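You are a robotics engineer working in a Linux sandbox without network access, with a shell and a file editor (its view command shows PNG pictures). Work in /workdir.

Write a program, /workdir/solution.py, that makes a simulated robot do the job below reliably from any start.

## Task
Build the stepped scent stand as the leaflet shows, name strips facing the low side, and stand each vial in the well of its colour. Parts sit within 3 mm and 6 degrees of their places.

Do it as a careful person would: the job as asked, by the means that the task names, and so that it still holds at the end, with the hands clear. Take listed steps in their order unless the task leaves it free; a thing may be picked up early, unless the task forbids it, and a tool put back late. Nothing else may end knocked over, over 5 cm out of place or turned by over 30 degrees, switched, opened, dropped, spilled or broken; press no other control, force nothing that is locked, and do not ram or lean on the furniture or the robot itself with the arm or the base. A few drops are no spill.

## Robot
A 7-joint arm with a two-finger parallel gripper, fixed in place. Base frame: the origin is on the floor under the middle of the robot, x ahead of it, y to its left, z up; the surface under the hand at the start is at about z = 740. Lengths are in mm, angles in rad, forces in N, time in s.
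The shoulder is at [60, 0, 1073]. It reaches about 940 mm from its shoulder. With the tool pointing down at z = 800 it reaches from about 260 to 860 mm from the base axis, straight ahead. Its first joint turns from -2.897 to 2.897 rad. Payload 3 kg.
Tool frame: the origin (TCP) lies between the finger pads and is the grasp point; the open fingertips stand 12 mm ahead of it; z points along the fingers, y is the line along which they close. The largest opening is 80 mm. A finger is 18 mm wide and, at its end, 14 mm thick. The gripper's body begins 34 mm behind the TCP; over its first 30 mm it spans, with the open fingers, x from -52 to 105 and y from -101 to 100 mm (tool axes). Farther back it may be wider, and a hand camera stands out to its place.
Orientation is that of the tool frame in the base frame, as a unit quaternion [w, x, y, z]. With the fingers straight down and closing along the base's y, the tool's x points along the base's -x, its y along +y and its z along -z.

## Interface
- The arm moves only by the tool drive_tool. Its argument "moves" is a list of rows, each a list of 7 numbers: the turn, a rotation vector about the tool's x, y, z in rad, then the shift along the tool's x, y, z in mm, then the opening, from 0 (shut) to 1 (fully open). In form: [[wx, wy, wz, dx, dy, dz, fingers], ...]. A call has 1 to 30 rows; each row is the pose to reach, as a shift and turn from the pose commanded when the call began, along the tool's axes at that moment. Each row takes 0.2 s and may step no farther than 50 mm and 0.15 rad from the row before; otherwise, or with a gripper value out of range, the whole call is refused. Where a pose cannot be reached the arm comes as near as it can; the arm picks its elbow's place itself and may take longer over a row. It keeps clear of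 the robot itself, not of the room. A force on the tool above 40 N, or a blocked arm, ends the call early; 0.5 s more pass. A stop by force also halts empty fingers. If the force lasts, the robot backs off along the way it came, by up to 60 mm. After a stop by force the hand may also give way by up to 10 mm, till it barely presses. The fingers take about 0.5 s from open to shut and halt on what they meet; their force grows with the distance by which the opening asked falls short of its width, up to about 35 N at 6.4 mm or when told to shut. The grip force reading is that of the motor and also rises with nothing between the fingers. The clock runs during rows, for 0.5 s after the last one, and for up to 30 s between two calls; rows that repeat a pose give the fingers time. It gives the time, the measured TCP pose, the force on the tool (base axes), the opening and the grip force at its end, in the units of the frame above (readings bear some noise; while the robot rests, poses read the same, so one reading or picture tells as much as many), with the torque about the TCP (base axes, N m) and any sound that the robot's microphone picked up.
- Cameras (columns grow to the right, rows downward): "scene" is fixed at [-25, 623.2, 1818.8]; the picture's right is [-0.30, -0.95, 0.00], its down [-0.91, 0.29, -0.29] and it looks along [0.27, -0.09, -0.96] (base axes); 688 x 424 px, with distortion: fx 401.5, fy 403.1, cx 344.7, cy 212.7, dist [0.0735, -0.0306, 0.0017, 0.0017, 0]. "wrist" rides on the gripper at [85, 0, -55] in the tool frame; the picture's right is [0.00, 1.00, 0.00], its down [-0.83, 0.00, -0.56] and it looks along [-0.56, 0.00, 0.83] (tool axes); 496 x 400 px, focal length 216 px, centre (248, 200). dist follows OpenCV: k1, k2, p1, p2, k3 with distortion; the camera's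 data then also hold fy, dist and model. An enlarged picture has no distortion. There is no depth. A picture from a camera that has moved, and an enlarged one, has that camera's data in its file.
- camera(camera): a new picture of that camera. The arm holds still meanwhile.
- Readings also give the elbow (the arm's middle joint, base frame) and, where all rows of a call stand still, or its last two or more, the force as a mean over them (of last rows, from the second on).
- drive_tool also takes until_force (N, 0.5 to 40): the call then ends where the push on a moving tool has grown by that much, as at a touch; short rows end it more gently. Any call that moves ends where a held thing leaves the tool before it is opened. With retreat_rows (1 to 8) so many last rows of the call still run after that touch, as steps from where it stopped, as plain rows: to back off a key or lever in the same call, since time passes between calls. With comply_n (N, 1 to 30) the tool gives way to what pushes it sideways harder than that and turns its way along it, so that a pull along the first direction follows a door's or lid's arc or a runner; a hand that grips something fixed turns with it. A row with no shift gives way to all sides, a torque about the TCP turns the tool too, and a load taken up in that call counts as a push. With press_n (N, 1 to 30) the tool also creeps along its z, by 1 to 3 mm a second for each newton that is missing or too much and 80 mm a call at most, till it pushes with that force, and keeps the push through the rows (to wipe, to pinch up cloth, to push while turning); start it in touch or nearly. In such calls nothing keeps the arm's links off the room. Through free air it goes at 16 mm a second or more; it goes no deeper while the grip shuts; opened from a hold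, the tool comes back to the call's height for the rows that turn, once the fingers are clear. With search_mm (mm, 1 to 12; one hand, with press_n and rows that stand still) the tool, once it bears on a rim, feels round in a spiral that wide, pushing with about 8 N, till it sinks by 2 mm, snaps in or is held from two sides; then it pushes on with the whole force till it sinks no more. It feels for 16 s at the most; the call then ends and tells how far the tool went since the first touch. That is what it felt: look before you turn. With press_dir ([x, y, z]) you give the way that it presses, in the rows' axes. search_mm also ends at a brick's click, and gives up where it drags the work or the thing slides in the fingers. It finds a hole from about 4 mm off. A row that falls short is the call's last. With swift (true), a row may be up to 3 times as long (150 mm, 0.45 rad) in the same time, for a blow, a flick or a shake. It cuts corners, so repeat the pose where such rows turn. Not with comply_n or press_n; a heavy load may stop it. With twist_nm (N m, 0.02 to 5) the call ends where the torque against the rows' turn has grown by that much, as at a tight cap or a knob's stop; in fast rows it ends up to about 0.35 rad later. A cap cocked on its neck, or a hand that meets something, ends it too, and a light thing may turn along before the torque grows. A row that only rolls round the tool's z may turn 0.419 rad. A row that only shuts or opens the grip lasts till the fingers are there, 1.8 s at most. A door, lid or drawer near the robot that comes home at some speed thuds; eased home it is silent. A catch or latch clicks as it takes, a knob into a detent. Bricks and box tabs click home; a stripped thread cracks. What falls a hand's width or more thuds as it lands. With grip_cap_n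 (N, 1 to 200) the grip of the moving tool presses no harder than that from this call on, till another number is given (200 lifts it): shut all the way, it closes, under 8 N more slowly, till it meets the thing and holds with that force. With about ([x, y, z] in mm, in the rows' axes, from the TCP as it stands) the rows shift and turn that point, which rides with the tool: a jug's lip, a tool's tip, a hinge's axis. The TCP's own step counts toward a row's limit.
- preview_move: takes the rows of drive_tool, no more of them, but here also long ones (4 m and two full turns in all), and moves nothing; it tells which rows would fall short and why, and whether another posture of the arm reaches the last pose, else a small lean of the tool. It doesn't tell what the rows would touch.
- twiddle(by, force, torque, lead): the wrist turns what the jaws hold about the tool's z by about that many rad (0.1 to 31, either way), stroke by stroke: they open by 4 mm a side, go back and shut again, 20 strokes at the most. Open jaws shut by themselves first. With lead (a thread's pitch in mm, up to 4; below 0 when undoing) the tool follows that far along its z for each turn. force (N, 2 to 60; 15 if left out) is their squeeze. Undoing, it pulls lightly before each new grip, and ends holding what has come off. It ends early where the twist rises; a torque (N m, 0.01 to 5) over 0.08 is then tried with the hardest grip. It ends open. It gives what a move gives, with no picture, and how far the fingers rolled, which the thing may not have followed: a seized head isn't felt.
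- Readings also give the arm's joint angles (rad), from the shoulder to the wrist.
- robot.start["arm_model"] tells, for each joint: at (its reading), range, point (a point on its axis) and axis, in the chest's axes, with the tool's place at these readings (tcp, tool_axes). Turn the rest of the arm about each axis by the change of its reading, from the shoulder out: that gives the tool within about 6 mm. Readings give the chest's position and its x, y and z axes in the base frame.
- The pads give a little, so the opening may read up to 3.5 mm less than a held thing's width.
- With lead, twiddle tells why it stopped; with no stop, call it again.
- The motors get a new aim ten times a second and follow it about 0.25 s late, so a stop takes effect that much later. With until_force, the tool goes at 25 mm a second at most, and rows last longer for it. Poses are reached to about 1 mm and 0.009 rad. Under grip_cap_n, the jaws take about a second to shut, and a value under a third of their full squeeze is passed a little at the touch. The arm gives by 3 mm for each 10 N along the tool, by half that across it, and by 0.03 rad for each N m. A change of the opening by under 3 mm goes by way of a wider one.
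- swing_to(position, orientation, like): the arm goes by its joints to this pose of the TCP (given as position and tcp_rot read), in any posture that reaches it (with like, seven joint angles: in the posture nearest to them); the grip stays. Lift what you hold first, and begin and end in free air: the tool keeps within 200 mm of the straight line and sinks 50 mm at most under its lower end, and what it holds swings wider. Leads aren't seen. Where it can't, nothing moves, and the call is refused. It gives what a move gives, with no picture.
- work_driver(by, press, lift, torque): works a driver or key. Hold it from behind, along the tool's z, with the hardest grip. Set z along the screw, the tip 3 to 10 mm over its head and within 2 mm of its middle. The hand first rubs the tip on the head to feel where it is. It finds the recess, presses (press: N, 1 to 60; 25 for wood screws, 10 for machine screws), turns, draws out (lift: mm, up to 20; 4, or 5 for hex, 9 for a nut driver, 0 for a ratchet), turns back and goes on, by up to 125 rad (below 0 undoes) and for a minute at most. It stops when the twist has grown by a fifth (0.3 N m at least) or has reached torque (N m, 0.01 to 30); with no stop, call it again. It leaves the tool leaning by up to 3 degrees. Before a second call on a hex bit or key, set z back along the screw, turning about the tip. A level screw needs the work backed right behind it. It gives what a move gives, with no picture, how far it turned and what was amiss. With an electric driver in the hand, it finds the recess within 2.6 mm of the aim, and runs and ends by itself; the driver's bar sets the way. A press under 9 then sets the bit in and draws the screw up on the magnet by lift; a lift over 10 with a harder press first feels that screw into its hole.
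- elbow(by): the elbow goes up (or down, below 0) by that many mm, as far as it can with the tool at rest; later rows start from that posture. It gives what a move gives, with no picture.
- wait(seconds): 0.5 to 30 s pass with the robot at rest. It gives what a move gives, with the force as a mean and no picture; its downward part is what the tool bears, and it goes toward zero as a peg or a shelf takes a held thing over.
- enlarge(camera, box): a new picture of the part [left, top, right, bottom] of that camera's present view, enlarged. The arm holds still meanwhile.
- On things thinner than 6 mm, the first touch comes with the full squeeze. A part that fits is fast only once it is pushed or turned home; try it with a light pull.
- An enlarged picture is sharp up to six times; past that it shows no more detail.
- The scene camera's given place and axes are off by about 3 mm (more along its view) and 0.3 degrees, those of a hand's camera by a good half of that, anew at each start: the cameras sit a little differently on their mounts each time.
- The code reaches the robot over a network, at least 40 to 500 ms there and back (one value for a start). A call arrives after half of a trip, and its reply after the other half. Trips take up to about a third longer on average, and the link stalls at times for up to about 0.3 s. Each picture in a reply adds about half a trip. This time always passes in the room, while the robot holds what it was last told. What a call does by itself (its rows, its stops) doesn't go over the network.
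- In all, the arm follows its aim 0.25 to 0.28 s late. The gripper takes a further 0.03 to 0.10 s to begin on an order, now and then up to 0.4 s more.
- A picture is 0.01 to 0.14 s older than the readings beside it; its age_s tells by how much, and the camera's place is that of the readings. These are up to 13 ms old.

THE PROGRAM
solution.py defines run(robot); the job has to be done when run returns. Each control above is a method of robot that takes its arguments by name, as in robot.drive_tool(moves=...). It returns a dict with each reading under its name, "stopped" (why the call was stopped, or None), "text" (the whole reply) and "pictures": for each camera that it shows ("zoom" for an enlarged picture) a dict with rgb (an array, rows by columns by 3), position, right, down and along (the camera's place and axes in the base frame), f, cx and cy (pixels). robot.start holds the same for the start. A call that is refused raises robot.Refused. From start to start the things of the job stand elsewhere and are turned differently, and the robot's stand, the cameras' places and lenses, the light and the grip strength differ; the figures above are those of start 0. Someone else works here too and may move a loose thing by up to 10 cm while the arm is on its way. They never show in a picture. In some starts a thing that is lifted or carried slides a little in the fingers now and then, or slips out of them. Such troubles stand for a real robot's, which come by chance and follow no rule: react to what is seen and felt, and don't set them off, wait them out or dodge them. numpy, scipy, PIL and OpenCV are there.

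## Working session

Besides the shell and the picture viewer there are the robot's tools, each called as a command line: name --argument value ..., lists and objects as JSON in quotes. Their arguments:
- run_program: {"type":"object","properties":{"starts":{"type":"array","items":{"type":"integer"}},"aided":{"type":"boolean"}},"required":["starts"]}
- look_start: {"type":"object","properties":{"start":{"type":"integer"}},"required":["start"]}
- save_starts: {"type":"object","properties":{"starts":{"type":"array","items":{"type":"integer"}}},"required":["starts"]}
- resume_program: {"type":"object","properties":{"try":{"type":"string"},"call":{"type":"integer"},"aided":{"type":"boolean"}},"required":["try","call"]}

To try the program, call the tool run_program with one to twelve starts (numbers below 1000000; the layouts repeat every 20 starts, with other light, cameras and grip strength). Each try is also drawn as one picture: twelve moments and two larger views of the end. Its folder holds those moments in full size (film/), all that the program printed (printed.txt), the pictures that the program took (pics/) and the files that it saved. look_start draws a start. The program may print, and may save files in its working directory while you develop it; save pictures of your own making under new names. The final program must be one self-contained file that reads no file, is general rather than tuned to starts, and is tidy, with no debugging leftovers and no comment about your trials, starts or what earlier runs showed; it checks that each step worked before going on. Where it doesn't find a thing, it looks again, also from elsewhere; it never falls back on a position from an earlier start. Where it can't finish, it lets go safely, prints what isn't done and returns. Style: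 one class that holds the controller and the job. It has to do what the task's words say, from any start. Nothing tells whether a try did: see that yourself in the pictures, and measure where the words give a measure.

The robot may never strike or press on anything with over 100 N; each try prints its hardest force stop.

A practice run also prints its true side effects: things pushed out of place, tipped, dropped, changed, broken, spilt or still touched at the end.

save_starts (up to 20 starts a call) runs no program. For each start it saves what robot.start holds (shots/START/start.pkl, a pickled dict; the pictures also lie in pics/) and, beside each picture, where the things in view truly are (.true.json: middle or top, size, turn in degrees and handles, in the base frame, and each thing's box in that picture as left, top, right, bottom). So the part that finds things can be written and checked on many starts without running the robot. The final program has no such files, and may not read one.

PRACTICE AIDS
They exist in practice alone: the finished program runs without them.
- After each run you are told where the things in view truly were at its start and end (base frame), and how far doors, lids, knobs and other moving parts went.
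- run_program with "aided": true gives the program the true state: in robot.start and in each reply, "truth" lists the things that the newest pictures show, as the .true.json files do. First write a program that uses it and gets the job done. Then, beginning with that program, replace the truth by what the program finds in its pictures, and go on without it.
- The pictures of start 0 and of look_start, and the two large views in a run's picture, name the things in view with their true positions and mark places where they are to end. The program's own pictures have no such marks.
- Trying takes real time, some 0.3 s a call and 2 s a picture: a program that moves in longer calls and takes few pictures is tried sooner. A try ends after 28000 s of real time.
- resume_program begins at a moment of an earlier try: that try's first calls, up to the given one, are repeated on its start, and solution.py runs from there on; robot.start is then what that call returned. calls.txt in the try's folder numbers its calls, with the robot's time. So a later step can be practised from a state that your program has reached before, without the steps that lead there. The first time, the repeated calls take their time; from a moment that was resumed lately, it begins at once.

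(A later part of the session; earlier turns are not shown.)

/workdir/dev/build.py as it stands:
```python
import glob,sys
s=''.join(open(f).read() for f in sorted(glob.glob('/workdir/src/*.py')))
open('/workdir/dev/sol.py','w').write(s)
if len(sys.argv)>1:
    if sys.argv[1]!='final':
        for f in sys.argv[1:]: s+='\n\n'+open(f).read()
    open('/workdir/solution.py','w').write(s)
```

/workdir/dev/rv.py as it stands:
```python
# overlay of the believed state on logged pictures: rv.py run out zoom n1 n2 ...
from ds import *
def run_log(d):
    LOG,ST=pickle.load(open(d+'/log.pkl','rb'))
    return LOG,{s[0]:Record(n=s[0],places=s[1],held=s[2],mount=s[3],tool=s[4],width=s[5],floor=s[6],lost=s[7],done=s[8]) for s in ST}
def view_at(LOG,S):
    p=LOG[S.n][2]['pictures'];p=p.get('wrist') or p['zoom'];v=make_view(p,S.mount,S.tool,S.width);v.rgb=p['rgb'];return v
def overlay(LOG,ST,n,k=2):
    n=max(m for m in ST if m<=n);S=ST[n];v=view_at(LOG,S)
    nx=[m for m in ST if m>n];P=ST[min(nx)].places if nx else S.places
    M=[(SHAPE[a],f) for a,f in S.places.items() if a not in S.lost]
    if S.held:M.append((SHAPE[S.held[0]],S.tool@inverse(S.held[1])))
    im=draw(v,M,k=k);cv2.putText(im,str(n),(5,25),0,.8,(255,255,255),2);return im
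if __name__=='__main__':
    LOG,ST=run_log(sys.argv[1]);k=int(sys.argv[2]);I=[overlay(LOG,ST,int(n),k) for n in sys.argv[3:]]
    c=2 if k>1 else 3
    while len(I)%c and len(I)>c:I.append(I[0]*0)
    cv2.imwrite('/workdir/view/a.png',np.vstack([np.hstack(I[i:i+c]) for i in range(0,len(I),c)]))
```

```bash
cd /workdir && cat src/e_plan.py; sed -n 1,330p src/f_job.py
```

```text
# ---------------------------------------------------------------- planning

TAKING_PLAYS, LEAVING_PLAYS = (24, 14, 8), (12, 7)
STEEPEST = 62 * DEG  # lean of the tool
EASY, AWKWARD = 10.0, 20.0  # costs of a move
BERTH, LOW_THINGS, CEILING = 15.0, 65.0, 400.0  # for travel: distance kept, heights over the table
POLAR_STEP = (0.025, 18, 18, 0.12, 0.1, 0.1)


def strain(arm, slack):
    """What a posture costs; infinite where a joint comes too near its limit."""
    off_middle = abs(arm.roll + 45 * DEG)
    if min(arm.spare - 3, arm.bend / DEG - 12, 100 - arm.twist / DEG, 150 - off_middle / DEG) < -2 * slack:
        return np.inf
    return ((max(0, 35 - arm.spare) / 15) ** 2 + (max(0, 10 - arm.spare) / 2) ** 2
            + (arm.twist / 0.8) ** 2 + (max(0, off_middle - 125 * DEG) / 0.3) ** 2 + 0.1 * abs(arm.roll))


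def clearance(solid, frame, obstacles, floor, enough):
    """A body's distance from the table and the obstacles, told only up to `enough`."""
    return min([enough, apply(frame, solid.points)[:, 2].min() - floor]
               + [gap(solid, frame, *obstacle, enough) for obstacle in obstacles])


def stance(room, shape, place, twins, grasp, plays, limit=np.inf, slack=0.0):
    """The cheapest way to have the hand round a part at a place, or None.

    room holds the shoulder, the table's height and the obstacles; twins are the turns that
    leave the part as it is; plays are how far the fingers may open beyond it, the best first;
    slack is how much of the margins may be used up.
    """
    options = [(twin, place @ twin @ grasp.pose) for twin in twins]
    options = [(twin, tool, posture(room.shoulder, tool)) for twin, tool in options
               if tilt_of(tool) < STEEPEST + 2 * slack * DEG and (tilt_of(tool) / 0.4) ** 2 < limit]
    own = gap(HAND, grasp.pose, shape.body, pose(), 8) if options else 0
    best = None
    for twin, tool, arm in sorted(options, key=lambda option: strain(option[2], slack)):
        cost = strain(arm, slack) + (tilt_of(tool) / 0.4) ** 2 + tilt_of(tool) / 0.5 + (8 - own) / 4
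        if cost >= limit or own < 2 - slack:
            continue
        hand = clearance(HAND, tool, room.obstacles, room.floor, 15)
        cost += ((15 - hand) / 4) ** 2
        if hand < 3 - slack or cost >= limit:
            continue
        if clearance(WRIST, arm.wrist, room.obstacles, room.floor, 15) < 15:
            continue
        for play in plays:
            opening = round(grasp.width + play)
            tips = clearance(fingers(opening), tool, room.obstacles, room.floor - 5, 6)
            total = cost + ((6 - tips) / 1.5) ** 2 + (plays[0] - play) / 8
            if tips > 1.5 - slack and total < limit:
                best, limit = Record(tool=tool, twin=twin, opening=opening, cost=total), total
            if tips >= 6:
                break
    return best


def choose_grasp(room, shape, start, goal, enough=0.0):
    """The cheapest move (or one cheap enough) that takes a part from start to goal, or None."""
    best, limit = None, np.inf
    for grasp in sorted(shape.grasps, key=lambda grasp: grasp.cost + 6 * tilt_of(start @ grasp.pose)):
        left = limit - grasp.cost
        take = stance(room, shape, start, shape.twins, grasp, TAKING_PLAYS, left)
        put = take and stance(room, shape, goal, shape.twins, grasp, LEAVING_PLAYS, left - take.cost)
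        if put:
            limit = grasp.cost + take.cost + put.cost
            best = Record(grasp=grasp, take=take, put=put, goal=goal, cost=limit, drags=False)
        if limit <= enough:
            break
    return best


def rests_from(shape, place):
    """The ways to rest that one grasp can turn a part into, the nearest first."""
    def offers(frame, grasp):
        return any(tilt_of(frame @ twin @ grasp.pose) < STEEPEST for twin in shape.twins)

    grasps = [grasp for grasp in shape.grasps if offers(place, grasp)]
    rests = [rest for rest in shape.rests + shape.perches if any(offers(rest, g) for g in grasps)]
    return sorted(rests, key=lambda rest: -rest[2, :3] @ place[2, :3])


def choose_drag(room, start, goal):
    """A move that draws a shelf nearer under the fingertips, till it can be gripped, or None."""
    pressed = Record(body=SHELF.body, twins=SHELF.twins, grasps=SHELF.presses)
    inward = unit((room.shoulder - start[:3, 3]) * (1, 1, 0))
    ways = [apply(pose(turn=angle * DEG * Z), inward) for angle in (0, -30, 30, -60, 60)]
    for distance in range(20, 161, 20):
        ways = [way for way in ways if clearance(
            SHELF.body, pose((distance + 10) * way) @ start, room.obstacles, -np.inf, 5) >= 5]
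        for way in ways:
            onward = choose_grasp(room, SHELF, pose(distance * way) @ start, goal, EASY)
            move = (onward and onward.cost < AWKWARD
                    and choose_grasp(room, pressed, start, pose((distance + 10) * way) @ start))
            if move:
                move.drags = True
                return move
    return None


def is_free(room, load, tool, berth):
    """Whether the load (bodies with their poses in the tool's frame) may travel at a pose."""
    solids = [(solid, tool @ frame) for solid, frame in load]
    solids.append((WRIST, posture(room.shoulder, tool).wrist))
    return all(clearance(*solid, room.obstacles, room.floor + LOW_THINGS, berth) >= berth
               for solid in solids)


def free_above(room, load, tool):
    """The lowest pose straight above a tool pose from which the load may set out."""
    while not is_free(room, load, tool, BERTH + 5) and tool[2, 3] < room.floor + CEILING:
        tool = raised(tool, 10)
    return tool


def route(room, load, start, end):
    """The lowest free path between two free poses, round the shoulder and upright, or None."""
    ends = np.array([to_polar(room.shoulder, start), to_polar(room.shoulder, end)])
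    spare = min([25] + [posture(room.shoulder, tool).spare for tool in (start, end)])
    lowest = ends[:, 2].max()
    heights = np.arange(lowest, max(lowest + 1, room.floor + CEILING), 20)
    for height, farthest in product(heights, (np.inf, ends[:, 1].min(), 500)):
        lifted = ends.copy()
        lifted[:, 2] = height
        upright = lifted * (1, 1, 1, 1, 0, 0)
        upright[:, 1] = upright[:, 1].clip(None, farthest)
        stops = [ends[0], lifted[0], *upright, lifted[1], ends[1]]
        if norm(turn_of(inverse(start) @ end)) < 0.4 and farthest == np.inf:
            del stops[2:4]
        path = [start]
        for polar in [a + (b - a) * share for a, b in zip(stops, stops[1:]) for share in
                      np.linspace(0, 1, int(np.ceil(norm((b - a) / POLAR_STEP))) + 1)[1:]]:
            path.append(from_polar(room.shoulder, polar, spare))
            if not is_free(room, load, path[-1], BERTH):
                break
        else:
            return path + [end]
    return None


# ---------------------------------------------------------------- the job

TABLE = 740.0
FARTHEST_BEARING = 100 * DEG  # beyond it the arm nears its own stand
SAG = 16.0
TRIES = 12  # moves and setbacks allowed for each part


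class StandBuilder:
    """The controller and the job. A step that goes wrong raises RuntimeError and is tried anew."""

    def __init__(self, robot):
        self.robot, self.setbacks = robot, (RuntimeError, robot.Refused)
        start = robot.start
        self.shoulder = start["chest position"] + np.dot(start["arm_model"]["point"][1],
                                                         start["chest axes"])
        self.read(start)
        self.aim, self.opening = self.tool, FULL_OPENING
        self.mount, self.floor = pose(), TABLE
        self.places, self.lost, self.done = {}, set(KIT), set()
        self.unfound, self.searches = set(), 0
        self.snags = []  # where the fingers met something that is no part of the kit
        self.seats = seating(CHEEKS, (-SLOT_X, SLOT_X))
        self.held = self.table = None

    # ------------------------------------------------------------ moving

    def read(self, reply):
        turn = Rotation.from_quat(np.roll(reply["tcp_rot"], -1)).as_rotvec()
        self.tool, self.width = pose(reply["position"], turn), reply["width"]
        self.joints = reply["joint angles"]

    def drive(self, aims, **options):
        """Drives through the poses and tells whether something stopped the arm.

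        Rows count from the pose last commanded. The aim stands for that pose, drawn toward
        the measured one, so that each call steers out a part of the last one's error.
        """
        for first in range(0, len(aims), 22):
            batch = aims[first:first + 22]
            rows = [[*turn_of(step), *step[:3, 3], self.opening / FULL_OPENING]
                    for step in inverse(self.aim) @ batch]
            reply = self.robot.drive_tool(moves=np.array(rows).tolist(), **options)
            self.read(reply)
            lag = inverse(batch[-1]) @ self.tool
            astray = reply["stopped"] or norm(lag[:3, 3]) > 12 or norm(turn_of(lag)) > 0.04
            self.aim = self.tool if astray else batch[-1] @ pose(0.6 * lag[:3, 3], 0.4 * turn_of(lag))
            if self.held and self.width < self.held.width - 5:
                name = self.held.name
                self.places[name], self.held = self.held_place(), None
                self.lost.add(name)
                raise RuntimeError(f"the {name} slipped out")
            if astray:
                return True
        return False

    def follow(self, path, stride=35.0, **touch):
        aims = paced([self.aim, *path], stride, 0.125)
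        if self.drive(aims + aims[-1:], **touch):
            raise RuntimeError("the arm did not get through")

    def settle(self, target, tolerance):
        """Comes down to a pose in short steps, steering out what the joints' friction leaves."""
        if self.aim[2, 3] > target[2, 3] + 8:
            self.follow([raised(target, 5)], 15)
        for height in (2.5, 0, 0, 0, 0, 0):
            if self.drive([raised(target, height)]):
                raise RuntimeError("the arm did not get through")
            slant = norm(turn_of(inverse(target) @ self.tool))
            if height == 0 and max(norm((self.tool - target)[:2, 3]), 70 * slant) < tolerance:
                break

    def lower(self, height, stride, **touch):
        """Goes straight down to a height of the TCP, or till it touches."""
        self.drive(paced([self.aim, raised(self.aim, height - self.tool[2, 3])], stride, 0.1), **touch)

    def press(self, aims, force, **options):
        self.drive(aims, press_n=force, press_dir=(-self.aim[2, :3]).tolist(), **options)

    def feel_in(self, height):
        """Lowers the held part into its seat, giving way sideways; tells whether it got down."""
        self.lower(height - 5, 2, until_force=8, comply_n=1.5)
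        if self.tool[2, 3] > height + 1.5:
            self.press([self.aim] * 8, 8, comply_n=1.5)
        if height + 5 < self.tool[2, 3] < height + 18:
            self.press([self.aim] * 3, 8, search_mm=3.5)
            self.press([self.aim] * 5, 8, comply_n=1.5)
        return self.tool[2, 3] < height + 2.5

    def right_elbow(self):
        """Brings the elbow back on top where it has drifted aside."""
        for _ in range(3):
            if abs(self.joints[2]) > 0.4:
                self.read(self.robot.elbow(by=100))
                self.aim = self.tool
        if abs(self.joints[2]) > 1:
            self.rise(self.floor + CEILING - self.aim[2, 3])
            like = np.multiply(self.joints, (0, 0, 0, 1, 0, 1, 1))
            like[0] = to_polar(self.shoulder, self.tool)[0]
            quaternion = np.roll(Rotation.from_rotvec(turn_of(self.tool)).as_quat(), 1)
            with suppress(self.robot.Refused):
                self.read(self.robot.swing_to(position=self.tool[:3, 3].tolist(),
                                              orientation=quaternion.tolist(), like=like.tolist()))
            self.aim = self.tool

    def set_fingers(self, opening):
        if opening != self.opening:
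            self.opening = opening
            self.drive([self.aim] * 2)

    def room(self, without=(), places=None):
        return Record(shoulder=self.shoulder, floor=self.floor, obstacles=self.snags + [
            (SHAPE[name].body, place) for name, place in (places or self.places).items()
            if name not in without and name not in self.lost])

    def held_place(self):
        return self.tool @ inverse(self.held.pose)

    def load(self):
        """The bodies that move with the tool; the held part also as far down as it may slide."""
        load = [(HAND, pose()), (fingers(round(max(self.width, self.opening))), pose())]
        return load + [(SHAPE[self.held.name].body, inverse(self.tool) @ raised(self.held_place(), -sag))
                       for sag in (0, SAG) if self.held]

    def rise(self, least=0.0):
        """Goes straight up into free air, slowly at first."""
        top = free_above(self.room(), self.load(), raised(self.aim, max(least, 0)))
        height = top[2, 3] - self.aim[2, 3]
        if height > 1:
            first = raised(self.aim, min(20, height))
            if self.drive(paced([self.aim, first], 4, 0.1) + paced([first, top], 20, 0.1)):
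                raise RuntimeError("the hand caught on something")

    def travel(self, target, opening):
        """Goes to the lowest free pose straight above a target."""
        self.rise()
        self.right_elbow()
        self.opening = 0 if self.held else opening
        room, load = self.room(), self.load()
        path = route(room, load, free_above(room, load, self.aim), free_above(room, load, target))
        if path is None:
            raise RuntimeError("there is no free way")
        self.follow(path)

    # ------------------------------------------------------------ looking

    def picture(self):
        """A view from the hand camera; it also shows how the held part sits in the fingers."""
        picture = self.robot.camera(camera="wrist")["pictures"]["wrist"]
        view = make_view(picture, self.mount, self.tool, self.width)
        if self.held:
            shape, back = SHAPE[self.held.name], inverse(self.tool)
            in_hand = Record(**{**vars(view), "camera": back @ view.camera})
            blockers = [(solid, back @ place) for solid, place in self.room().obstacles]
            slide = fit_in_hand(shape, inverse(self.held.pose), in_hand, blockers, -self.tool[2, :3])
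            self.held.pose = self.held.pose @ inverse(slide)
            cover(view.clear, view, apply(self.held_place(), shape.body.points))
        return view

    def views_from(self, spots):
        """Views from spots given as bearing, distance and height over the table."""
        views = []
        for bearing, distance, height in spots:
            bearing = np.clip(bearing, -FARTHEST_BEARING, FARTHEST_BEARING)
            polar = bearing, max(distance, 370), self.floor + height + 40 * bool(self.held), 0, 0, 0
            with suppress(*self.setbacks):  # a view from short of the spot serves as well
                self.travel(from_polar(self.shoulder, polar, 30), FULL_OPENING)
            views.append(self.picture())
        return views

    def views_round(self, place):
        """Three views of a place, from other spots at each search."""
        x, y, _ = place[:3, 3] - self.shoulder
        bearing, distance = np.arctan2(y, x), np.hypot(x, y)
        self.rise(self.floor + 200 - self.aim[2, 3])
        return self.views_from([(bearing + 90 * np.sin(a) / distance, distance + 70 * np.cos(a), 230)
                                for a in np.array([-60, 180, 60]) * DEG + self.searches])

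    def survey(self):
        """Views of all the table round the place that the scene camera looks at."""
        scene = self.robot.start["pictures"]["scene"]
        eye, along = np.array(scene["position"]), np.array(scene["along"])
        x, y, _ = eye + along * (self.floor - eye[2]) / along[2] - self.shoulder
        middle = np.arctan2(y, x)
        way, near, far = ((45, 410, 650), (60, 480, 740))[self.searches % 2]
        way *= DEG if to_polar(self.shoulder, self.tool)[0] < middle else -DEG
        self.rise(self.floor + 290 - self.aim[2, 3])
        return self.views_from([(middle + a, near, 290) for a in np.linspace(-way, way, 5)]
                               + [(middle - a, far, 310) for a in np.linspace(-way, way, 6)])

    def assembly(self, names, guess):
        """The first of some things at a guessed place, with what it carries.

        Gives the members (shape, pose) that show where it is, and what may hide them.
        """
        name, riders = names[0], self.riders(names[0])
        carried = [(SHAPE[rider], guess @ inverse(self.places[name]) @ self.places[rider])
                   for rider in riders if rider not in self.lost]
        return ([(SHAPE[name], guess)] + [rider for rider in carried if rider[0] is SHELF],
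                self.room([*names, *riders]).obstacles
                + [(shape.body, place) for shape, place in carried if shape is not SHELF])

    def examine(self, name, guess, views, spread):
        """Fits a thing to the views; gives its pose and how well the edges agree."""
        members, blockers = self.assembly([name], guess)
        found = fit(members, views, blockers, self.floor, spread)
        found.pose = found.motion @ guess
        return found

    def second_opinion(self, name, found, views):
        """A fit, or a clearly better one a little to its side."""
        other = max((self.examine(name, pose(shift) @ found.pose, views, ROUGH)
                     for shift in circle(12, 0, sides=5)), key=weight_of_evidence)
        return other if weight_of_evidence(other) > 1.15 * weight_of_evidence(found) else found

    def painted(self, names, place, views):
        """How well the colours at a place fit each of some things of one shape."""
        members, blockers = self.assembly(names, place)
        colours = colours_at(apply(place, SHAPE[names[0]].skin), views,
                             blockers + [(shape.body, frame) for shape, frame in members])
        return np.array([paint_share(colours, PAINT[name]) for name in names])

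    def riders(self, name):
        """The parts that a thing carries."""
        if name == "rack" and name in self.places:
            return [cheek for cheek in CHEEKS if cheek in self.places
                    and norm((self.places[cheek] - self.places[name])[:3, 3]) < RACK_X + 5]
        parts = [part for part in self.done if self.seats[part][0] == name]
        return parts + [rider for part in parts for rider in self.riders(part)]

    def is_built_in(self, name):
        return name in CHEEKS and name in self.done and not self.done.isdisjoint(ROWS)

    def note(self, name, place):
        """Notes where a thing is; what it carries has gone along."""
        for rider in self.riders(name):
            self.places[rider] = place @ inverse(self.places[name]) @ self.places[rider]
        self.places[name] = place
        self.lost.discard(name)

    def review(self, views, near, needed=(), least=ABSENT):
        """Brings the things near a place up to date, and tells which of them are gone.

        A thing is gone with less than the least score, a needed one unless it is seen for sure.
        """
        gone = []
        for name in [name for name in KIT if name in self.places and name not in self.lost]:
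            if (self.is_built_in(name) or any(name in self.riders(other) for other in self.lost)
                    or name not in needed and norm((self.places[name] - near)[:2, 3]) > 230):
                continue
            level = any(norm((rest - self.places[name])[2, :3]) < 1e-3 for rest in SHAPE[name].rests)
            found = self.examine(name, self.places[name], views, CLOSE if level else LOOSE)
            if found.amount < (35 if name in needed else 70):
                continue
            if name in needed and found.score < PLAIN:
                found = self.second_opinion(name, found, views)
            if found.score < (SURE if name in needed else least):
                gone.append(name)
                self.lost.add(name)
            elif found.score > SURE and (name in needed or name not in self.done):
                self.note(name, found.pose)
        return gone

    def look(self, *needed):
        gone = self.review([self.picture()], self.tool, needed)
        if gone:
            raise RuntimeError("not seen where it was: " + ", ".join(gone))

    def slots(self):
        """The poses in which a cheek can stand in the base or the rack."""
        boards = ("base", SLOT_X, SLOT_FLOOR), ("rack", RACK_X, RACK_FLOOR)
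        return [self.places[board] @ pose((side * x, 0, floor), yaw * Z)
                for (board, x, floor), yaw, side in product(boards, (0, np.pi), (-1, 1))
                if board not in self.lost]

    def sightings(self, names, chart, rest, floor):
        """Poses on a floor at which the outline and the colour of one of some things show."""
        shape = SHAPE[names[0]]
        for guess in sweep(chart, shape, rest, floor):
            if shape is LEAFLET and (guess[:3, 1] @ (guess[:3, 3] - self.shoulder) < 0
                                     or norm((guess - self.places.get("base", guess))[:3, 3]) > 600):
                continue
            if self.painted(names, guess, chart.views).max() > 0.25:
                yield guess

    def level_finds(self, names, chart, fallen):
        """Fits of lost things of one shape that rest level on the table, in a slot or a seat."""
        shape, rests = SHAPE[names[0]], [pose()]
        guesses = [self.places[name] for name in names if name in self.places]
        if shape is CHEEK:
            guesses, rests = self.slots(), []
        if fallen and names[0] in self.seats:
            guesses, rests = guesses + [self.goal(name) for name in names], shape.rests
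        for rest in rests:
            guesses += islice(self.sightings(names, chart, rest, self.floor), 2 * len(names) + 5)
        for shelf in [rider for rider in self.riders(names[0]) if rider in ROWS]:
            seat = self.seats[shelf][1]
            guesses += [guess @ pose(turn=yaw * Z) @ inverse(seat) for yaw in (0, np.pi)
                        for guess in sweep(chart, SHELF, pose(), self.floor + seat[2, 3], 2)]
        finds = sorted((self.examine(names[0], guess, chart.views, ROUGH) for guess in guesses),
                       key=weight_of_evidence, reverse=True)
        return finds + [self.second_opinion(names[0], found, chart.views) for found in finds[:2]]

    def paint_layers(self, name, views):
        things = [(SHAPE[other].body, place, PAINT[other]) for other, place in self.places.items()
                  if other not in self.lost]
        return [stray_paint(view, PAINT[name], things) for view in views]

    def askew_finds(self, name, chart, level):
        """Fits of a part that has come to lie on or against other things."""
        def merit(found):
            sunk = -clearance(shape.body, found.pose, self.room().obstacles, self.floor, 0)
            found.overlap = overlap(shape, found.pose, views, layers)
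            if shape is VIAL:  # only its cap is painted all over
                found.overlap = 0.7 * found.overlap + 0.6 * self.painted([name], found.pose, views)[0]
            return found.score * found.amount ** 0.5 * found.overlap / (1 + (sunk / 15) ** 2)

        shape, last = SHAPE[name], np.array([*self.places[name][:2, 3], self.floor])
        views, layers = chart.views, self.paint_layers(name, chart.views)
        guesses = tumble(shape, views, layers, last - (220, 220, 0), last + (220, 220, 170))
        tops = {round(apply(place, solid.points)[:, 2].max() / 4) * 4
                for solid, place in self.room().obstacles if solid is SHELF.body or solid is BASE.body}
        level = level + [self.examine(name, guess, views, ASKEW)
                         for top, rest in product(tops, shape.rests if shape is VIAL else [])
                         for guess in islice(self.sightings([name], chart, rest, top), 5)]
        guesses += [found.pose for found in sorted(level, key=merit)[-8:]]
        for kept, varied in ((12, 0), (6, 3), (10, 0), (4, 2), (8, 0), (3, 0), (0, 0)):
            finds = sorted((self.examine(name, guess, views, ASKEW) for guess in guesses),
                           key=merit, reverse=True)
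            guesses = [found.pose for found in finds[:kept]]
```

```bash
cd /workdir && sed -n 331,770p src/f_job.py; cat dev/tail.py
```

```text
            guesses += [guess @ change for guess in guesses[:varied] for change in lookalikes(shape)]
        for found in finds:
            found.score -= 0.1  # a fit with more freedom has to be clearly better
        return [found for found in finds if found.overlap > 0.7
                and clearance(shape.body, found.pose, [], self.floor, 0) > -5]

    def search(self, views, fallen):
        """Looks for the lost things in the views: upright on the table, or fallen anyhow."""
        eyes = np.array([view.camera[:2, 3] for view in views])
        chart = make_chart(views, eyes.min(0) - 250, eyes.max(0) + 400)
        for shape in (BASE, RACK, SHELF, CHEEK, LEAFLET, VIAL):
            names = [name for name in KIT if name in self.lost and SHAPE[name] is shape]
            if not names:
                continue
            finds = self.level_finds(names, chart, fallen)
            for name in names:
                if fallen and name in self.seats and name in self.places:
                    finds += self.askew_finds(name, chart, finds)
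            riders = [rider for other in self.lost for rider in self.riders(other)]
            taken, kept, merits = self.room(riders + [*CHEEKS] * (shape is SHELF)).obstacles, [], []
            for found in sorted(finds, key=weight_of_evidence, reverse=True):
                clear_of_well = raised(found.pose, (16 - WELL_FLOOR) * (shape is VIAL))
                if found.amount > 40 and clearance(shape.body, clear_of_well, taken, -np.inf, 0) > -3.5:
                    merit = [self.likelihood(name, found, views) for name in names]
                    if any(merit):
                        taken.append((shape.body, found.pose))
                        kept.append(found.pose)
                        merits.append(merit)
            for k, i in zip(*linear_sum_assignment(np.reshape(merits, (-1, len(names))), True)):
                if merits[k][i]:
                    self.note(names[i], self.right_way_round(names[i], kept[k], views, fallen))

    def likelihood(self, name, found, views):
        """How well a fit passes for a thing; the farther from its last place, the more is asked."""
        way = norm((found.pose - self.places.get(name, found.pose))[:2, 3])
        merit = found.score * self.painted([name], found.pose, views)[0]
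        if merit < ABSENT or found.score < DOUBTFUL + min(way, 450) / 2400:
            return 0.0
        if name in ROWS and found.pose[2, 2] < 0.5 and overlap(
                SHELF, found.pose, views, self.paint_layers(name, views)) < 0.6:
            return 0.0
        return merit * found.amount ** 0.2 / (1 + way / 5000)

    def right_way_round(self, name, place, views, fallen):
        """Settles the half turns that a board's outline leaves open."""
        def wells_seen(place):
            return sum(paint_share(colours_at(apply(place, circle(15.8, 16, x)), views,
                                              [(SHELF.body, place)]), paint)
                       for x, paint in zip(WELLS, ROWS[name][:2]))

        options = [place, place @ pose(turn=np.pi * Z)]
        if name in ("base", "rack"):
            return max(options, key=lambda option: option[:3, 0] @ self.places.get(name, place)[:3, 0])
        if name not in ROWS:
            return place
        options += [option @ pose(16 * Z, np.pi * X) for option in options if fallen]
        return max(options, key=lambda option: wells_seen(option) - 0.15 * option[2, 2])

    def find_kit(self):
        """Finds the kit, the table's height and the error of the hand camera's mount."""
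        views = []
        while self.lost and self.searches < 2:
            views += self.survey()
            self.searches += 1
            for _ in range(2):
                self.search(views, fallen=False)
                self.calibrate(views)
                self.calibrate(views)
        if self.lost & {"base", *CHEEKS, *ROWS}:
            raise RuntimeError("not found: " + ", ".join(sorted(self.lost)))
        for name in self.places:
            self.places[name] = self.examine(name, self.places[name], views, CLOSE).pose
        things = self.room().obstacles
        feet = np.vstack([apply(place, solid.points)[:, :2] for solid, place in things])
        self.table = Record(views=views, things=things, rim=ConvexHull(feet).equations)

    def calibrate(self, views):
        names = [name for name in self.places if SHAPE[name] is not CHEEK
                 and name not in ("rack", "leaflet")]
        self.mount, rise, motions = calibrate([(SHAPE[name], self.places[name]) for name in names],
                                              views, self.room(names).obstacles, self.floor, self.mount)
        self.floor += rise
        motions = dict(zip(names, motions))
        for name, place in self.places.items():
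            self.places[name] = motions.get(name, pose(rise * Z)) @ place
        for view in views:
            view.camera = view.given @ self.mount

    def find_lost(self):
        """Looks for the lost things round where they were last, then all over the table."""
        views, tried = [], []
        for name in [name for name in KIT if name in self.lost and name in self.places]:
            place = self.places[name]
            if name in self.lost and all(norm((place - other)[:2, 3]) > 100 for other in tried):
                tried.append(place)
                views += self.views_round(place)
                carriers = [other for other in KIT if self.lost.intersection(self.riders(other))]
                self.review(views, place, carriers)
                self.search(views, fallen=True)
                if self.review(views, place, least=DOUBTFUL):
                    self.search(views, fallen=True)
        if self.lost:
            self.search(views + self.survey(), fallen=True)
        self.searches += 1
        self.unfound = set(self.lost)
        self.done = {name for name in self.done if self.is_built_in(name) or self.is_seated(name)}

    def goal(self, name, places=None):
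        carrier, seat = self.seats[name]
        return (places or self.places)[carrier] @ seat

    def is_seated(self, name, place=None):
        if name in self.lost or name not in self.places:
            return False
        miss = inverse(self.goal(name)) @ (self.places[name] if place is None else place)
        angle = np.arccos(min(miss[2, 2], 1)) if SHAPE[name] is VIAL else norm(turn_of(miss))
        centre = SHAPE[name].body.centre
        return norm(apply(miss, centre) - centre) < 3.5 and angle < 6 * DEG

    # ------------------------------------------------------------ planning

    def cost_in_turn(self, name, place, enough=EASY, cleared=False):
        """What it will cost to seat a part from a place (None: its seat) when its turn comes.

        cleared leaves out the vials that are still loose then.
        """
        order, places = list(self.seats), dict(self.places)
        for earlier in order[:order.index(name)]:
            if earlier not in self.done:
                places[earlier] = self.goal(earlier, places)
        loose = [later for later in order[order.index(name):] if cleared and SHAPE[later] is VIAL]
        goal = self.goal(name, places)
        move = choose_grasp(self.room([name, *loose], places), SHAPE[name],
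                            goal if place is None else place, goal, enough)
        return move.cost if move else np.inf

    def choose_seating(self):
        """Picks the stand's low side and the cheeks' order so that the hand has most room."""
        def trouble(name):
            cost = self.cost_in_turn(name, self.places[name], 1)
            return cost if cost < EASY else min(
                cost, self.cost_in_turn(name, self.places[name], 1, cleared=True) + EASY,
                self.cost_in_turn(name, None) + 2 * AWKWARD, 20 * AWKWARD)

        def total(base, seats, count=None):
            self.places["base"], self.seats = base, seats
            return sum(trouble(name) for name in list(seats)[:count] if name not in self.lost)

        orders = [seating(CHEEKS[::i], (-k * SLOT_X, k * SLOT_X)) for i in (1, -1) for k in (1, -1)]
        options = [(base, min(orders, key=lambda seats: total(base, seats, len(CHEEKS))))
                   for base in (self.places["base"], self.places["base"] @ pose(turn=np.pi * Z))]
        self.places["base"], self.seats = min(options, key=lambda option: total(*option))

    def free_spots(self, name, near, keep_clear=(), rest=None):
        """Poses for a part on bare table within easy reach, the near and roomy ones first.

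        Unless a way to rest is given, it stands upright there, a cheek in a free slot.
        """
        solid, spots = SHAPE[name].body, []
        obstacles = self.room([name]).obstacles + list(keep_clear)
        if name in CHEEKS and rest is None:
            yield from (slot for slot in self.slots() if norm((slot - near)[:3, 3]) > 10
                        and clearance(solid, raised(slot, 15), obstacles, -np.inf, 0) >= 0)
            return
        yaws, border = range(0, 360, 45), 70 if SHAPE[name] is VIAL else 10
        if rest is None:
            rest, yaws, border = pose(), (0, 90) if name in ROWS else [0], 20
        for yaw in yaws if name in CHEEKS else ():  # a cheek may also lie on the base
            spot = self.places["base"] @ pose(22 * Z, yaw * DEG * Z) @ rest
            spot[:2, 3] -= (apply(spot, solid.centre) - self.places["base"][:3, 3])[:2]
            if clearance(solid, raised(spot, 10), obstacles, -np.inf, 8) >= 8:
                yield spot
        for distance in range(400, 741, 20):
            for bearing in np.arange(-FARTHEST_BEARING, FARTHEST_BEARING, 20 / distance):
                spot = pose((*self.shoulder[:2], self.floor), bearing * Z) @ pose(distance * X)
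                if max(self.table.rim @ (*spot[:2, 3], 1)) > -border:
                    continue
                for turned in [spot @ pose(turn=yaw * DEG * Z) @ rest for yaw in yaws]:
                    space = clearance(solid, turned, obstacles, -np.inf, 70)
                    if space > 15:
                        spots.append((norm((spot - near)[:2, 3]) - 4 * space, turned))
        offered = []
        for _, spot in sorted(spots, key=lambda entry: entry[0]):
            if all(norm((spot - other)[:3] @ (40, 40, 40, 1)) > 39 for other in offered):
                under = apply(spot, solid.points) * (1, 1, 0) + self.floor * Z
                colours = colours_at(under, self.table.views, self.table.things)
                if len(colours) == 0 or paint_share(colours, "table") > 0.9:
                    offered.append(spot)
                    yield spot

    def plan(self, name, goal, fixed=()):
        """The first move toward getting a part to a goal: it may be to clear a vial away."""
        shape, start = SHAPE[name], self.places[name]
        loose = [other for other in self.places if SHAPE[other] is VIAL
                 and other not in (name, *fixed, *self.done, *self.lost)]
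        move = choose_grasp(self.room([name]), shape, start, goal)
        if not move or move.cost > EASY:
            cleared = self.room([name, *loose])
            better = (choose_grasp(cleared, shape, start, goal)
                      or shape is SHELF and choose_drag(cleared, start, goal))
            if better and (not move or better.cost + EASY < move.cost):
                swept = [(shape.body, better.goal)] + [
                    (solid, end.tool) for end in (better.take, better.put)
                    for solid in (HAND, fingers(end.opening))]
                space = {vial: clearance(VIAL.body, self.places[vial], swept, -np.inf, 9) for vial in loose}
                if min(space.values(), default=9) < 8:
                    return self.plan_aside(min(space, key=space.get), swept, (name, *fixed)) or (
                        move and Record(name=name, **vars(move)))
                move = better
        return move and Record(name=name, **vars(move))

    def easy_spots(self, name, keep_clear=()):
        """Free spots from where a part is easy to seat."""
        least = self.cost_in_turn(name, None)
        return (spot for spot in islice(self.free_spots(name, self.places[name], keep_clear), 25)
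                if self.cost_in_turn(name, spot) < least + EASY)

    def plan_aside(self, name, keep_clear=(), fixed=()):
        """The first move toward getting a part to an easy spot."""
        moves = (self.plan(name, spot, fixed) for spot in self.easy_spots(name, keep_clear))
        return next(filter(None, moves), None)

    def plan_turn(self, name):
        """The first move toward setting a fallen part down so that the hand can right it.

        Failing that, it is set down in another way, to go on from there.
        """
        def leads_on(spot):
            moves = (choose_grasp(room, shape, spot, end, 2 * AWKWARD) for end in ends)
            return any(move and move.cost < 2 * AWKWARD for move in moves)

        def differs(spot):
            return norm((spot - start)[2, :3]) > 0.05 and spot[2, 2] > start[2, 2] - 0.3

        shape, start, room = SHAPE[name], self.places[name], self.room([name])
        ends = [self.goal(name), *islice(self.easy_spots(name), 8)]
        moves = (self.plan(name, spot) for suits in (leads_on, differs)
                 for rest in rests_from(shape, start)
                 for spot in islice(self.free_spots(name, start, rest=rest), 120) if suits(spot))
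        return next(filter(None, moves), None)

    def next_move(self, name):
        """The next move for the part in turn; a later part that it would shut in goes first."""
        for later in self.seats:
            if later != name and later not in self.done | self.lost and later not in CHEEKS:
                cost = self.cost_in_turn(later, self.places[later], AWKWARD, cleared=True)
                move = cost > AWKWARD and self.plan_aside(later)
                if move and move.name == later and not move.drags and move.cost < cost - EASY:
                    return move
        return (self.plan(name, self.goal(name)) or self.plan_aside(name)
                or self.places[name][2, 2] < 0.99 and self.plan_turn(name))

    # ------------------------------------------------------------ handling

    def reach_for(self, move):
        """Brings the open fingers to a part, looking on the way."""
        name, take = move.name, move.take
        self.travel(take.tool, take.opening)
        for height in (32, 24, 0):
            self.look(name)
            tool = self.places[name] @ take.twin @ move.grasp.pose
            shift = norm((tool - take.tool)[:3, 3])
            if shift > 6 or shift > 1.5 and not stance(
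                    self.room([name]), SHAPE[name], self.places[name], [take.twin], move.grasp,
                    [take.opening - move.grasp.width]):
                raise RuntimeError(f"the grasp no longer suits the {name}")
            if height:
                self.settle(raised(tool, height), 1)
            if height == 24:
                self.lower(tool[2, 3], 3, until_force=5)
        if norm((self.tool - tool)[:3, 3]) > 4:
            self.snags.append((fingers(take.opening), raised(self.tool, -5)))
            raise RuntimeError(f"the fingers did not get to the {name}")

    def take(self, move):
        """Grips the part that the fingers are round and lifts it."""
        name, grasp = move.name, move.grasp
        self.set_fingers(0)
        if abs(self.width + 1 - grasp.width) > 3.5:
            self.set_fingers(move.take.opening)
            self.lost.add(name)
            raise RuntimeError(f"the fingers missed the {name}")
        offset = inverse(self.places.pop(name) @ move.take.twin @ grasp.pose) @ self.tool
        self.snags = []
        self.held = Record(name=name, width=grasp.width, misses=0, bias=np.zeros(3),
                           pose=grasp.pose @ pose(offset[:3, 3] * (1, 0, 1), turn_of(offset) * Y))
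        self.rise(20)

    def drag(self, move):
        """Draws a shelf along the table with the fingertips on it."""
        self.lost.add(move.name)
        self.places[move.name] = move.goal
        end = pose((move.put.tool - move.take.tool)[:3, 3]) @ self.aim
        self.press([self.aim] * 4 + paced([self.aim, end], 5, 0.1), 3)

    def put(self, spot=None):
        """Sets the held part down at a spot, or else in its seat, and lets go."""
        name, shape = self.held.name, SHAPE[self.held.name]
        needed = [self.seats[name][0]] if spot is None else []
        self.held.misses += 1

        def aim(twins):
            goal = self.goal(name) if spot is None else spot
            put = stance(self.room(), shape, goal, twins, self.held, LEAVING_PLAYS, slack=1.5)
            if not put:
                raise RuntimeError(f"the hand has no room to set the {name} down")
            return Record(goal=goal, **vars(put))

        put = aim(shape.twins)
        self.travel(put.tool, 0)
        self.look(*needed)
        self.follow([raised(aim([put.twin]).tool, 26)], 15, until_force=6)
        self.look(*needed)
        put = aim([put.twin])
        self.settle(pose(self.held.bias) @ raised(put.tool, 19 if shape is SHELF else 14.5), 0.6)
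        above = self.tool
        if not (self.feel_in(put.tool[2, 3]) and self.lies_home(put.goal)):
            pushed = (self.tool - above)[:3, 3] * (1, 1, 0)
            self.held.bias = 0.7 * self.held.bias + pushed / max(norm(pushed) / 1.2, 1)
            raise RuntimeError(f"the {name} does not go in")
        self.let_go(put.goal, put.opening)
        found = self.examine(name, put.goal, [self.picture()], LOOSE if needed else ROUGH)
        if found.amount > 35:
            if found.score < DOUBTFUL or needed and not self.is_seated(name, found.pose):
                self.lost.add(name)
                raise RuntimeError(f"the {name} is not seen as it was set down")
            if not needed:
                self.places[name] = found.pose

    def lies_home(self, goal):
        """Whether both ends of the held board are down."""
        shape = SHAPE[self.held.name]
        if shape is VIAL:
            return True
        self.picture()
        return np.ptp(shape.body.points @ (self.held_place() - goal)[2, :3]) < 6.5

    def let_go(self, place, opening):
        self.places[self.held.name], self.held = place, None
        self.set_fingers(opening)
        self.rise(20)

    def put_aside(self):
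        held, shape = self.held, SHAPE[self.held.name]
        place = self.held_place()
        for rest in [None] + (rests_from(shape, place) if place[2, 2] < 0.9 else []):
            for spot in islice(self.free_spots(held.name, place, rest=rest), 60):
                if stance(self.room(), shape, spot, shape.twins, held, LEAVING_PLAYS):
                    return self.put(spot)
        raise RuntimeError(f"there is no room to set the {held.name} down")

    # ------------------------------------------------------------ the job

    def step(self, name):
        """Makes one move toward seating a part."""
        needed = {name, self.seats[name][0]}
        if self.lost - (self.unfound - needed):
            self.find_lost()
        if self.lost & needed:
            raise RuntimeError("not found: " + ", ".join(self.lost & needed))
        if name != self.to_do()[0]:
            return None
        if self.held:
            if self.held.name == name and self.held.misses % 4 < 3:
                return self.put()
            self.held.misses += 1
            return self.put_aside()
        if self.is_seated(name):
            return None
        move = not self.riders(name) and self.next_move(name)
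        if not move:
            self.snags = []
            self.lost.add(name)
            raise RuntimeError(f"the {name} cannot be got at")
        self.reach_for(move)
        if move.drags:
            return self.drag(move)
        self.take(move)
        home = move.name == name and np.allclose(move.goal, self.goal(name), atol=(0.1,) * 3 + (10,))
        return self.put(None if home else move.goal)

    def inspect(self):
        """Looks the finished stand over; what is not in its seat is to be done again."""
        self.review(self.views_round(self.places["base"]), self.places["base"], ROWS)
        if self.lost - self.unfound:
            self.find_lost()
        self.done = {name for name in self.done if self.is_seated(name)}

    def to_do(self):
        return [name for name in self.seats if name not in self.done]

    def build(self):
        self.find_kit()
        self.choose_seating()
        tries = dict.fromkeys(self.seats, TRIES)
        while self.to_do() and tries[self.to_do()[0]]:
            name = self.to_do()[0]
            tries[name] -= 1
            try:
                self.step(name)
                if self.is_seated(name):
                    self.done.add(name)
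                if not self.to_do():
                    self.inspect()
            except self.setbacks as setback:
                print(f"At the {name}: {setback}.")

    def leave(self):
        """Sets down what is still held and takes the hand clear."""
        for _ in range(3):
            if self.held:
                with suppress(*self.setbacks):
                    self.put_aside()
        with suppress(*self.setbacks):
            if self.held:
                self.lower(self.floor, 4, until_force=4)
                self.let_go(self.held_place(), self.held.width + 12)
        with suppress(*self.setbacks):
            self.rise(self.floor + 230 - self.aim[2, 3])

    def run(self):
        try:
            self.build()
        except self.setbacks as setback:
            print(f"Stopped: {setback}.")
        finally:
            self.leave()
        print("Not done: " + ", ".join(self.to_do()) if self.to_do() else "The stand is built and filled.")


def run(robot):
    StandBuilder(robot).run()
import pickle as _pk, time as _tm, traceback as _tb, sys as _sys
np.set_printoptions(suppress=True, linewidth=200, precision=1)
_LOG = []; _F = open('dbg.txt', 'w'); _N = [0]
def D(*a): print(_N[0], *a, file=_F, flush=True)
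class _Proxy:
    def __init__(s, r): s._r = r; s.start = r.start; s.Refused = r.Refused; _LOG.append(('start', {}, dict(r.start)))
    def __getattr__(s, k):
        def f(**kw):
            _N[0] += 1
            r = getattr(s._r, k)(**kw); _LOG.append((k, kw, r))
            if 'position' in r:
                D('   .', k[:5], len(kw.get('moves', ())), {a: b for a, b in kw.items() if a != 'moves'} or '', r['position'], 'F', r['wrist_force'], 'w', r['width'], 'q', np.round(r['joint angles'], 2).tolist(), 't', r['time'], r['stopped'] or '', r.get('sound', '') or '')
            return r
        return f
def _d(m, c=None):
    c = np.zeros(3) if c is None else c
    return '%s %s' % (np.round(apply(m, c) - c, 1), np.round(turn_of(m) / DEG, 1))
_fih = fit_in_hand
def fit_in_hand(shape, frame, view, blockers, down):
    m = _fih(shape, frame, view, blockers, down); r = fit([(shape, m @ frame)], [view], blockers, -np.inf, FIRM)
    D('  fit <hand>' if norm(m[:3, 3]) < 2.5 and norm(turn_of(m)) < .04 else 'SLID', '%.2f %d' % (r.score, r.amount), _d(m))
    return m
_STATES = []
class _B(StandBuilder):
    def examine(s, name, guess, views, *a):
        r = super().examine(name, guess, views, *a)
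        if r.amount > 10 and (r.score > .2 or len(views) < 2): D('  ex', _sys._getframe(1).f_code.co_name, name, r.pose[:3, 3], '%.2f %d' % (r.score, r.amount), 'paint %.2f/0' % s.painted([name], r.pose, views)[0], _d(r.motion, guess[:3, 3]))
        return r
    def picture(s):
        v = super().picture()
        _STATES.append((_N[0], dict(s.places), s.held and (s.held.name, s.held.pose), s.mount, s.tool, s.width, s.floor, set(s.lost), set(s.done)))
        return v
    def reach_for(s, plan):
        D('TAKE', plan.name, 'DRAG' * plan.drags, 'cost %.1f' % plan.cost, plan.grasp.pose[:3, 3], 'tilt %.0f %.0f' % (tilt_of(plan.take.tool) / DEG, tilt_of(plan.put.tool) / DEG), 'open', plan.take.opening)
        return super().reach_for(plan)
    def put(s, *a):
        D('PUT', s.held.name, a[0][:3, 3] if a and a[0] is not None else 'seat'); return super().put(*a)
    def settle(s, t, *a):
        n = _N[0]; super().settle(t, *a); D('  settled', _N[0] - n, _d(s.tool @ inverse(t), t[:3, 3]))
    def lower(s, h, *a, **k):
        t = s.tool; r = super().lower(h, *a, **k); D('  lowered', r, 'over %.1f' % (s.tool[2, 3] - h), _d(s.tool @ inverse(t), t[:3, 3])); return r
    def find_kit(s, *a):
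        super().find_kit(*a); D('SURVEY', 'lost', s.lost, 'mount', _d(s.mount), 'floor %.2f' % s.floor)
_print = print
def print(*a, **k):
    _print(*a, **k)
    if 'file' not in k: D('PRINT', *a)
def run(robot):
    t = _tm.time()
    try: _B(_Proxy(robot)).run()
    except Exception: print(_tb.format_exc()[-700:])
    D('END real %.0f cpu %.0f' % (_tm.time() - t, _tm.process_time()))
    _pk.dump((_LOG, _STATES), open('log.pkl', 'wb'))
```

```bash
cd /workdir && cp dev/keep/run021.py solution.py && python3 dev/build.py && cat dev/t11.py && cat dev/chaos.py dev/pm.py && ls runs | tail -30
```

```text
# replay the first survey of logged runs through find_kit: t11.py RUN...
from rv import *
import sol
L=pickle.load(open('/workdir/dev/layouts.pkl','rb'))
def replay(d):
    LOG,ST=run_log(d);s=int(d.split('start')[1])
    ns=sorted(ST)[:11];B=StandBuilder(Record(start=LOG[0][2],Refused=KeyError));V=[view_at(LOG,ST[n]) for n in ns]
    Q=[V,[]];B.survey=lambda:Q.pop(0)
    T={};ch=[]
    for n,f in L[s%20]:
        n={'slotted base':'base','cheek rack':'rack'}.get(n,n.replace(' scent',''))
        T.setdefault('leaflet' if 'leaflet' in n else 'cheek' if 'stepped' in n else n,[]).append(f)
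    F=[];ex=B.examine
    def e(name,g,v,sp):
        r=ex(name,g,v,sp);N=[n for n in KIT if SHAPE[n] is SHAPE[name]]
        dist=min(norm((r.pose-f)[:2,3]) for n in N for f in T.get('cheek' if n in CHEEKS else n))
        if sp==ROUGH and dist>25 and r.amount>40:F.append((round(r.score,2),round(B.painted(N,r.pose,v).max(),2),name.split()[-1]))
        return r
    B.examine=e;t=time.time()
    try:B.find_kit()
    except RuntimeError as x:print(x)
    t=time.time()-t
    E=[(round(min(norm((p-f)[:2]@(50*(SHAPE[n] in(SHELF,CHEEK) if 0 else n in ROWS or n in CHEEKS),0,0,1)) for f in T['cheek' if n in CHEEKS else n]),1),n) for n,p in B.places.items()]
    S=[(round(ex(n,p,V,CLOSE).score,2),round(B.painted([n],p,V)[0],2),n) for n,p in B.places.items()]
    print(s,B.lost or '','err',*max(e for e in E if e[1]!='leaflet'),'leaf',[float(e[0]) for e in E if e[1]=='leaflet'],'| low',*min(S),'| paint',*min(S,key=lambda x:x[1]),'| false',*max(F,default=''),'%.0fs'%t,flush=True)
if __name__=='__main__':
    for d in sys.argv[1:]:replay(d)
_B0 = _B
class _B(_B0):
    dropped = ()
    def travel(s, target, opening):
        if s.held and s.held.name not in s.dropped:
            s.dropped += (s.held.name,)
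            rng = np.random.default_rng(int(abs(s.robot.start['position'][0]) * 10) + len(s.dropped))
            if rng.random() < _P[s.held.name.split()[-1]]:
                s.rise(); room, load = s.room(), s.load()
                path = route(room, load, free_above(room, load, s.aim), free_above(room, load, target))
                aims = paced([s.aim, *path], 35, .125)[:22]; k = int(len(aims) * rng.uniform(.15, .9))
                rows = [[*turn_of(t), *t[:3, 3], 0 if i < k else (s.held.width + 8) / 80] for i, t in enumerate(inverse(s.aim) @ aims[:k + 2])]
                s.read(s.robot.drive_tool(moves=np.array(rows).tolist())); s.aim = s.tool
                D('DROP', s.held.name, (s.tool @ inverse(s.held.pose))[:3, 3]); s.drive([s.aim] * 3)
        return super().travel(target, opening)
    def find_lost(s):
        l = set(s.lost); t = _tm.process_time(); super().find_lost()
        D('FOUND', [(n, s.places[n][:3, 3].round().tolist(), s.places[n][2, :3].round(2).tolist()) for n in l - s.lost], 'lost', s.lost, '%.0fs' % (_tm.process_time() - t))
    def to_do(s):
        r = [n for n in super().to_do() if _P[n.split()[-1]] >= 0]
        return [n for n in r if not ('vial' in n and s.fails.get(n, 0) > 3 and not s.held)]
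    fails = {}
    def step(s, n):
        try: return super().step(n)
        except RuntimeError: s.fails[n] = s.fails.get(n, 0) + 1; raise
def print(*a, **k):
    if 'file' in k: _print(*a, **k)
    else: D('PRINT', *a)
_P = dict(cheek=0, shelf=0, vial=0.0)
_B1 = _B
class _B(_B1):
    seen = ()
    def shove(s, key, name):
        if not hasattr(s, 'rng'):
            s.rng = np.random.default_rng(int(abs(s.robot.start['position'][0]) * 10))
            s.mode = s.places['base'][0, 3] > 500
            _P['vial'] = 0 if s.mode else .55
        if s.mode and key not in s.seen and name not in s.lost:
            s.seen += (key,)
            if s.rng.random() < .5:
                a = s.rng.uniform(0, 6.3); d = s.rng.choice([6, 12, 25, 52, 90]); p = s.places[name]
                s.note(name, nudge(np.array([d * np.cos(a), d * np.sin(a), 0, 0, 0, s.rng.normal() * d / 400]), p[:3, 3]) @ p)
                D('DROP shove', name, d)
    def look(s, *needed):
        if needed:
            n = needed[0]
            s.shove((n, s.held and s.held.name), 'base' if s.held else 'rack' if n in CHEEKS else n)
        return super().look(*needed)
016_start56
016_start59
017_start44
017_start45
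017_start46
018_start64
018_start65
018_start66
018_start67
018_start70
018_start72
018_start73
018_start79
019_start72
020_start20
020_start67
020_start70
020_start73
021_start61
021_start68
021_start71
021_start74
021_start75
021_start78
021_start84
021_start92
022_start67
022_start68
022_start70
022_start75
```

```bash
cd /workdir/dev && export OMP_NUM_THREADS=1 && (python3 t11.py ../runs/018_* > /tmp/a.txt 2>&1 & python3 t11.py ../runs/021_* > /tmp/b.txt 2>&1; wait; cat /tmp/a.txt /tmp/b.txt)
```

```text
64  err 1.5 yellow vial leaf [0.7] | low 0.52 1.0 purple vial | paint 0.65 0.89 orange vial | false 0.5 0.5 rack 18s
65  err 1.4 base note shelf leaf [4.6] | low 0.49 0.98 second cheek | paint 0.54 0.69 brown vial | false 0.91 0.29 rack 20s
66  err 1.2 base note shelf leaf [3.0] | low 0.44 0.97 green vial | paint 0.69 0.65 orange vial | false 0.93 0.59 rack 21s
67  err 1.2 black vial leaf [3.8] | low 0.5 0.98 green vial | paint 0.67 0.6 orange vial | false 0.74 0.38 rack 20s
70  err 1.3 black vial leaf [10.3] | low 0.56 1.0 second cheek | paint 0.73 0.7 orange vial | false 0.94 0.0 rack 19s
72  err 1.4 second cheek leaf [8.9] | low 0.46 0.99 second cheek | paint 0.62 0.68 orange vial | false 0.94 0.0 rack 19s
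73  err 0.9 orange vial leaf [1.4] | low 0.53 1.0 black vial | paint 0.72 0.65 orange vial | false 0.73 0.0 rack 23s
79  err 0.9 heart note shelf leaf [8.1] | low 0.45 0.91 brown vial | paint 0.71 0.65 orange vial | false 0.9 0.42 rack 20s
61  err 1.0 black vial leaf [2.4] | low 0.43 1.0 second cheek | paint 0.68 0.74 orange vial | false 0.46 0.78 shelf 19s
68  err 1.5 heart note shelf leaf [3.4] | low 0.48 0.94 second cheek | paint 0.64 0.72 orange vial | false 0.44 0.5 shelf 19s
71  err 1.9 pink vial leaf [1.2] | low 0.54 0.72 black vial | paint 0.69 0.66 orange vial | false 0.92 0.0 rack 19s
74  err 1.5 orange vial leaf [2.7] | low 0.51 1.0 black vial | paint 0.65 0.73 orange vial | false 0.75 0.0 rack 20s
75  err 1.2 orange vial leaf [8.9] | low 0.44 0.83 black vial | paint 0.72 0.67 orange vial | false 0.39 0.44 shelf 18s
78  err 2.4 base note shelf leaf [4.3] | low 0.48 0.93 red vial | paint 0.61 0.76 orange vial | false 0.54 0.33 rack 19s
84  err 1.8 yellow vial leaf [1.0] | low 0.48 0.59 heart note shelf | paint 0.6 0.53 top note shelf | false 0.8 0.0 rack 20s
92  err 1.1 red vial leaf [9.2] | low 0.45 0.9 second cheek | paint 0.57 0.5 brown vial | false 0.54 0.21 rack 20s
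```

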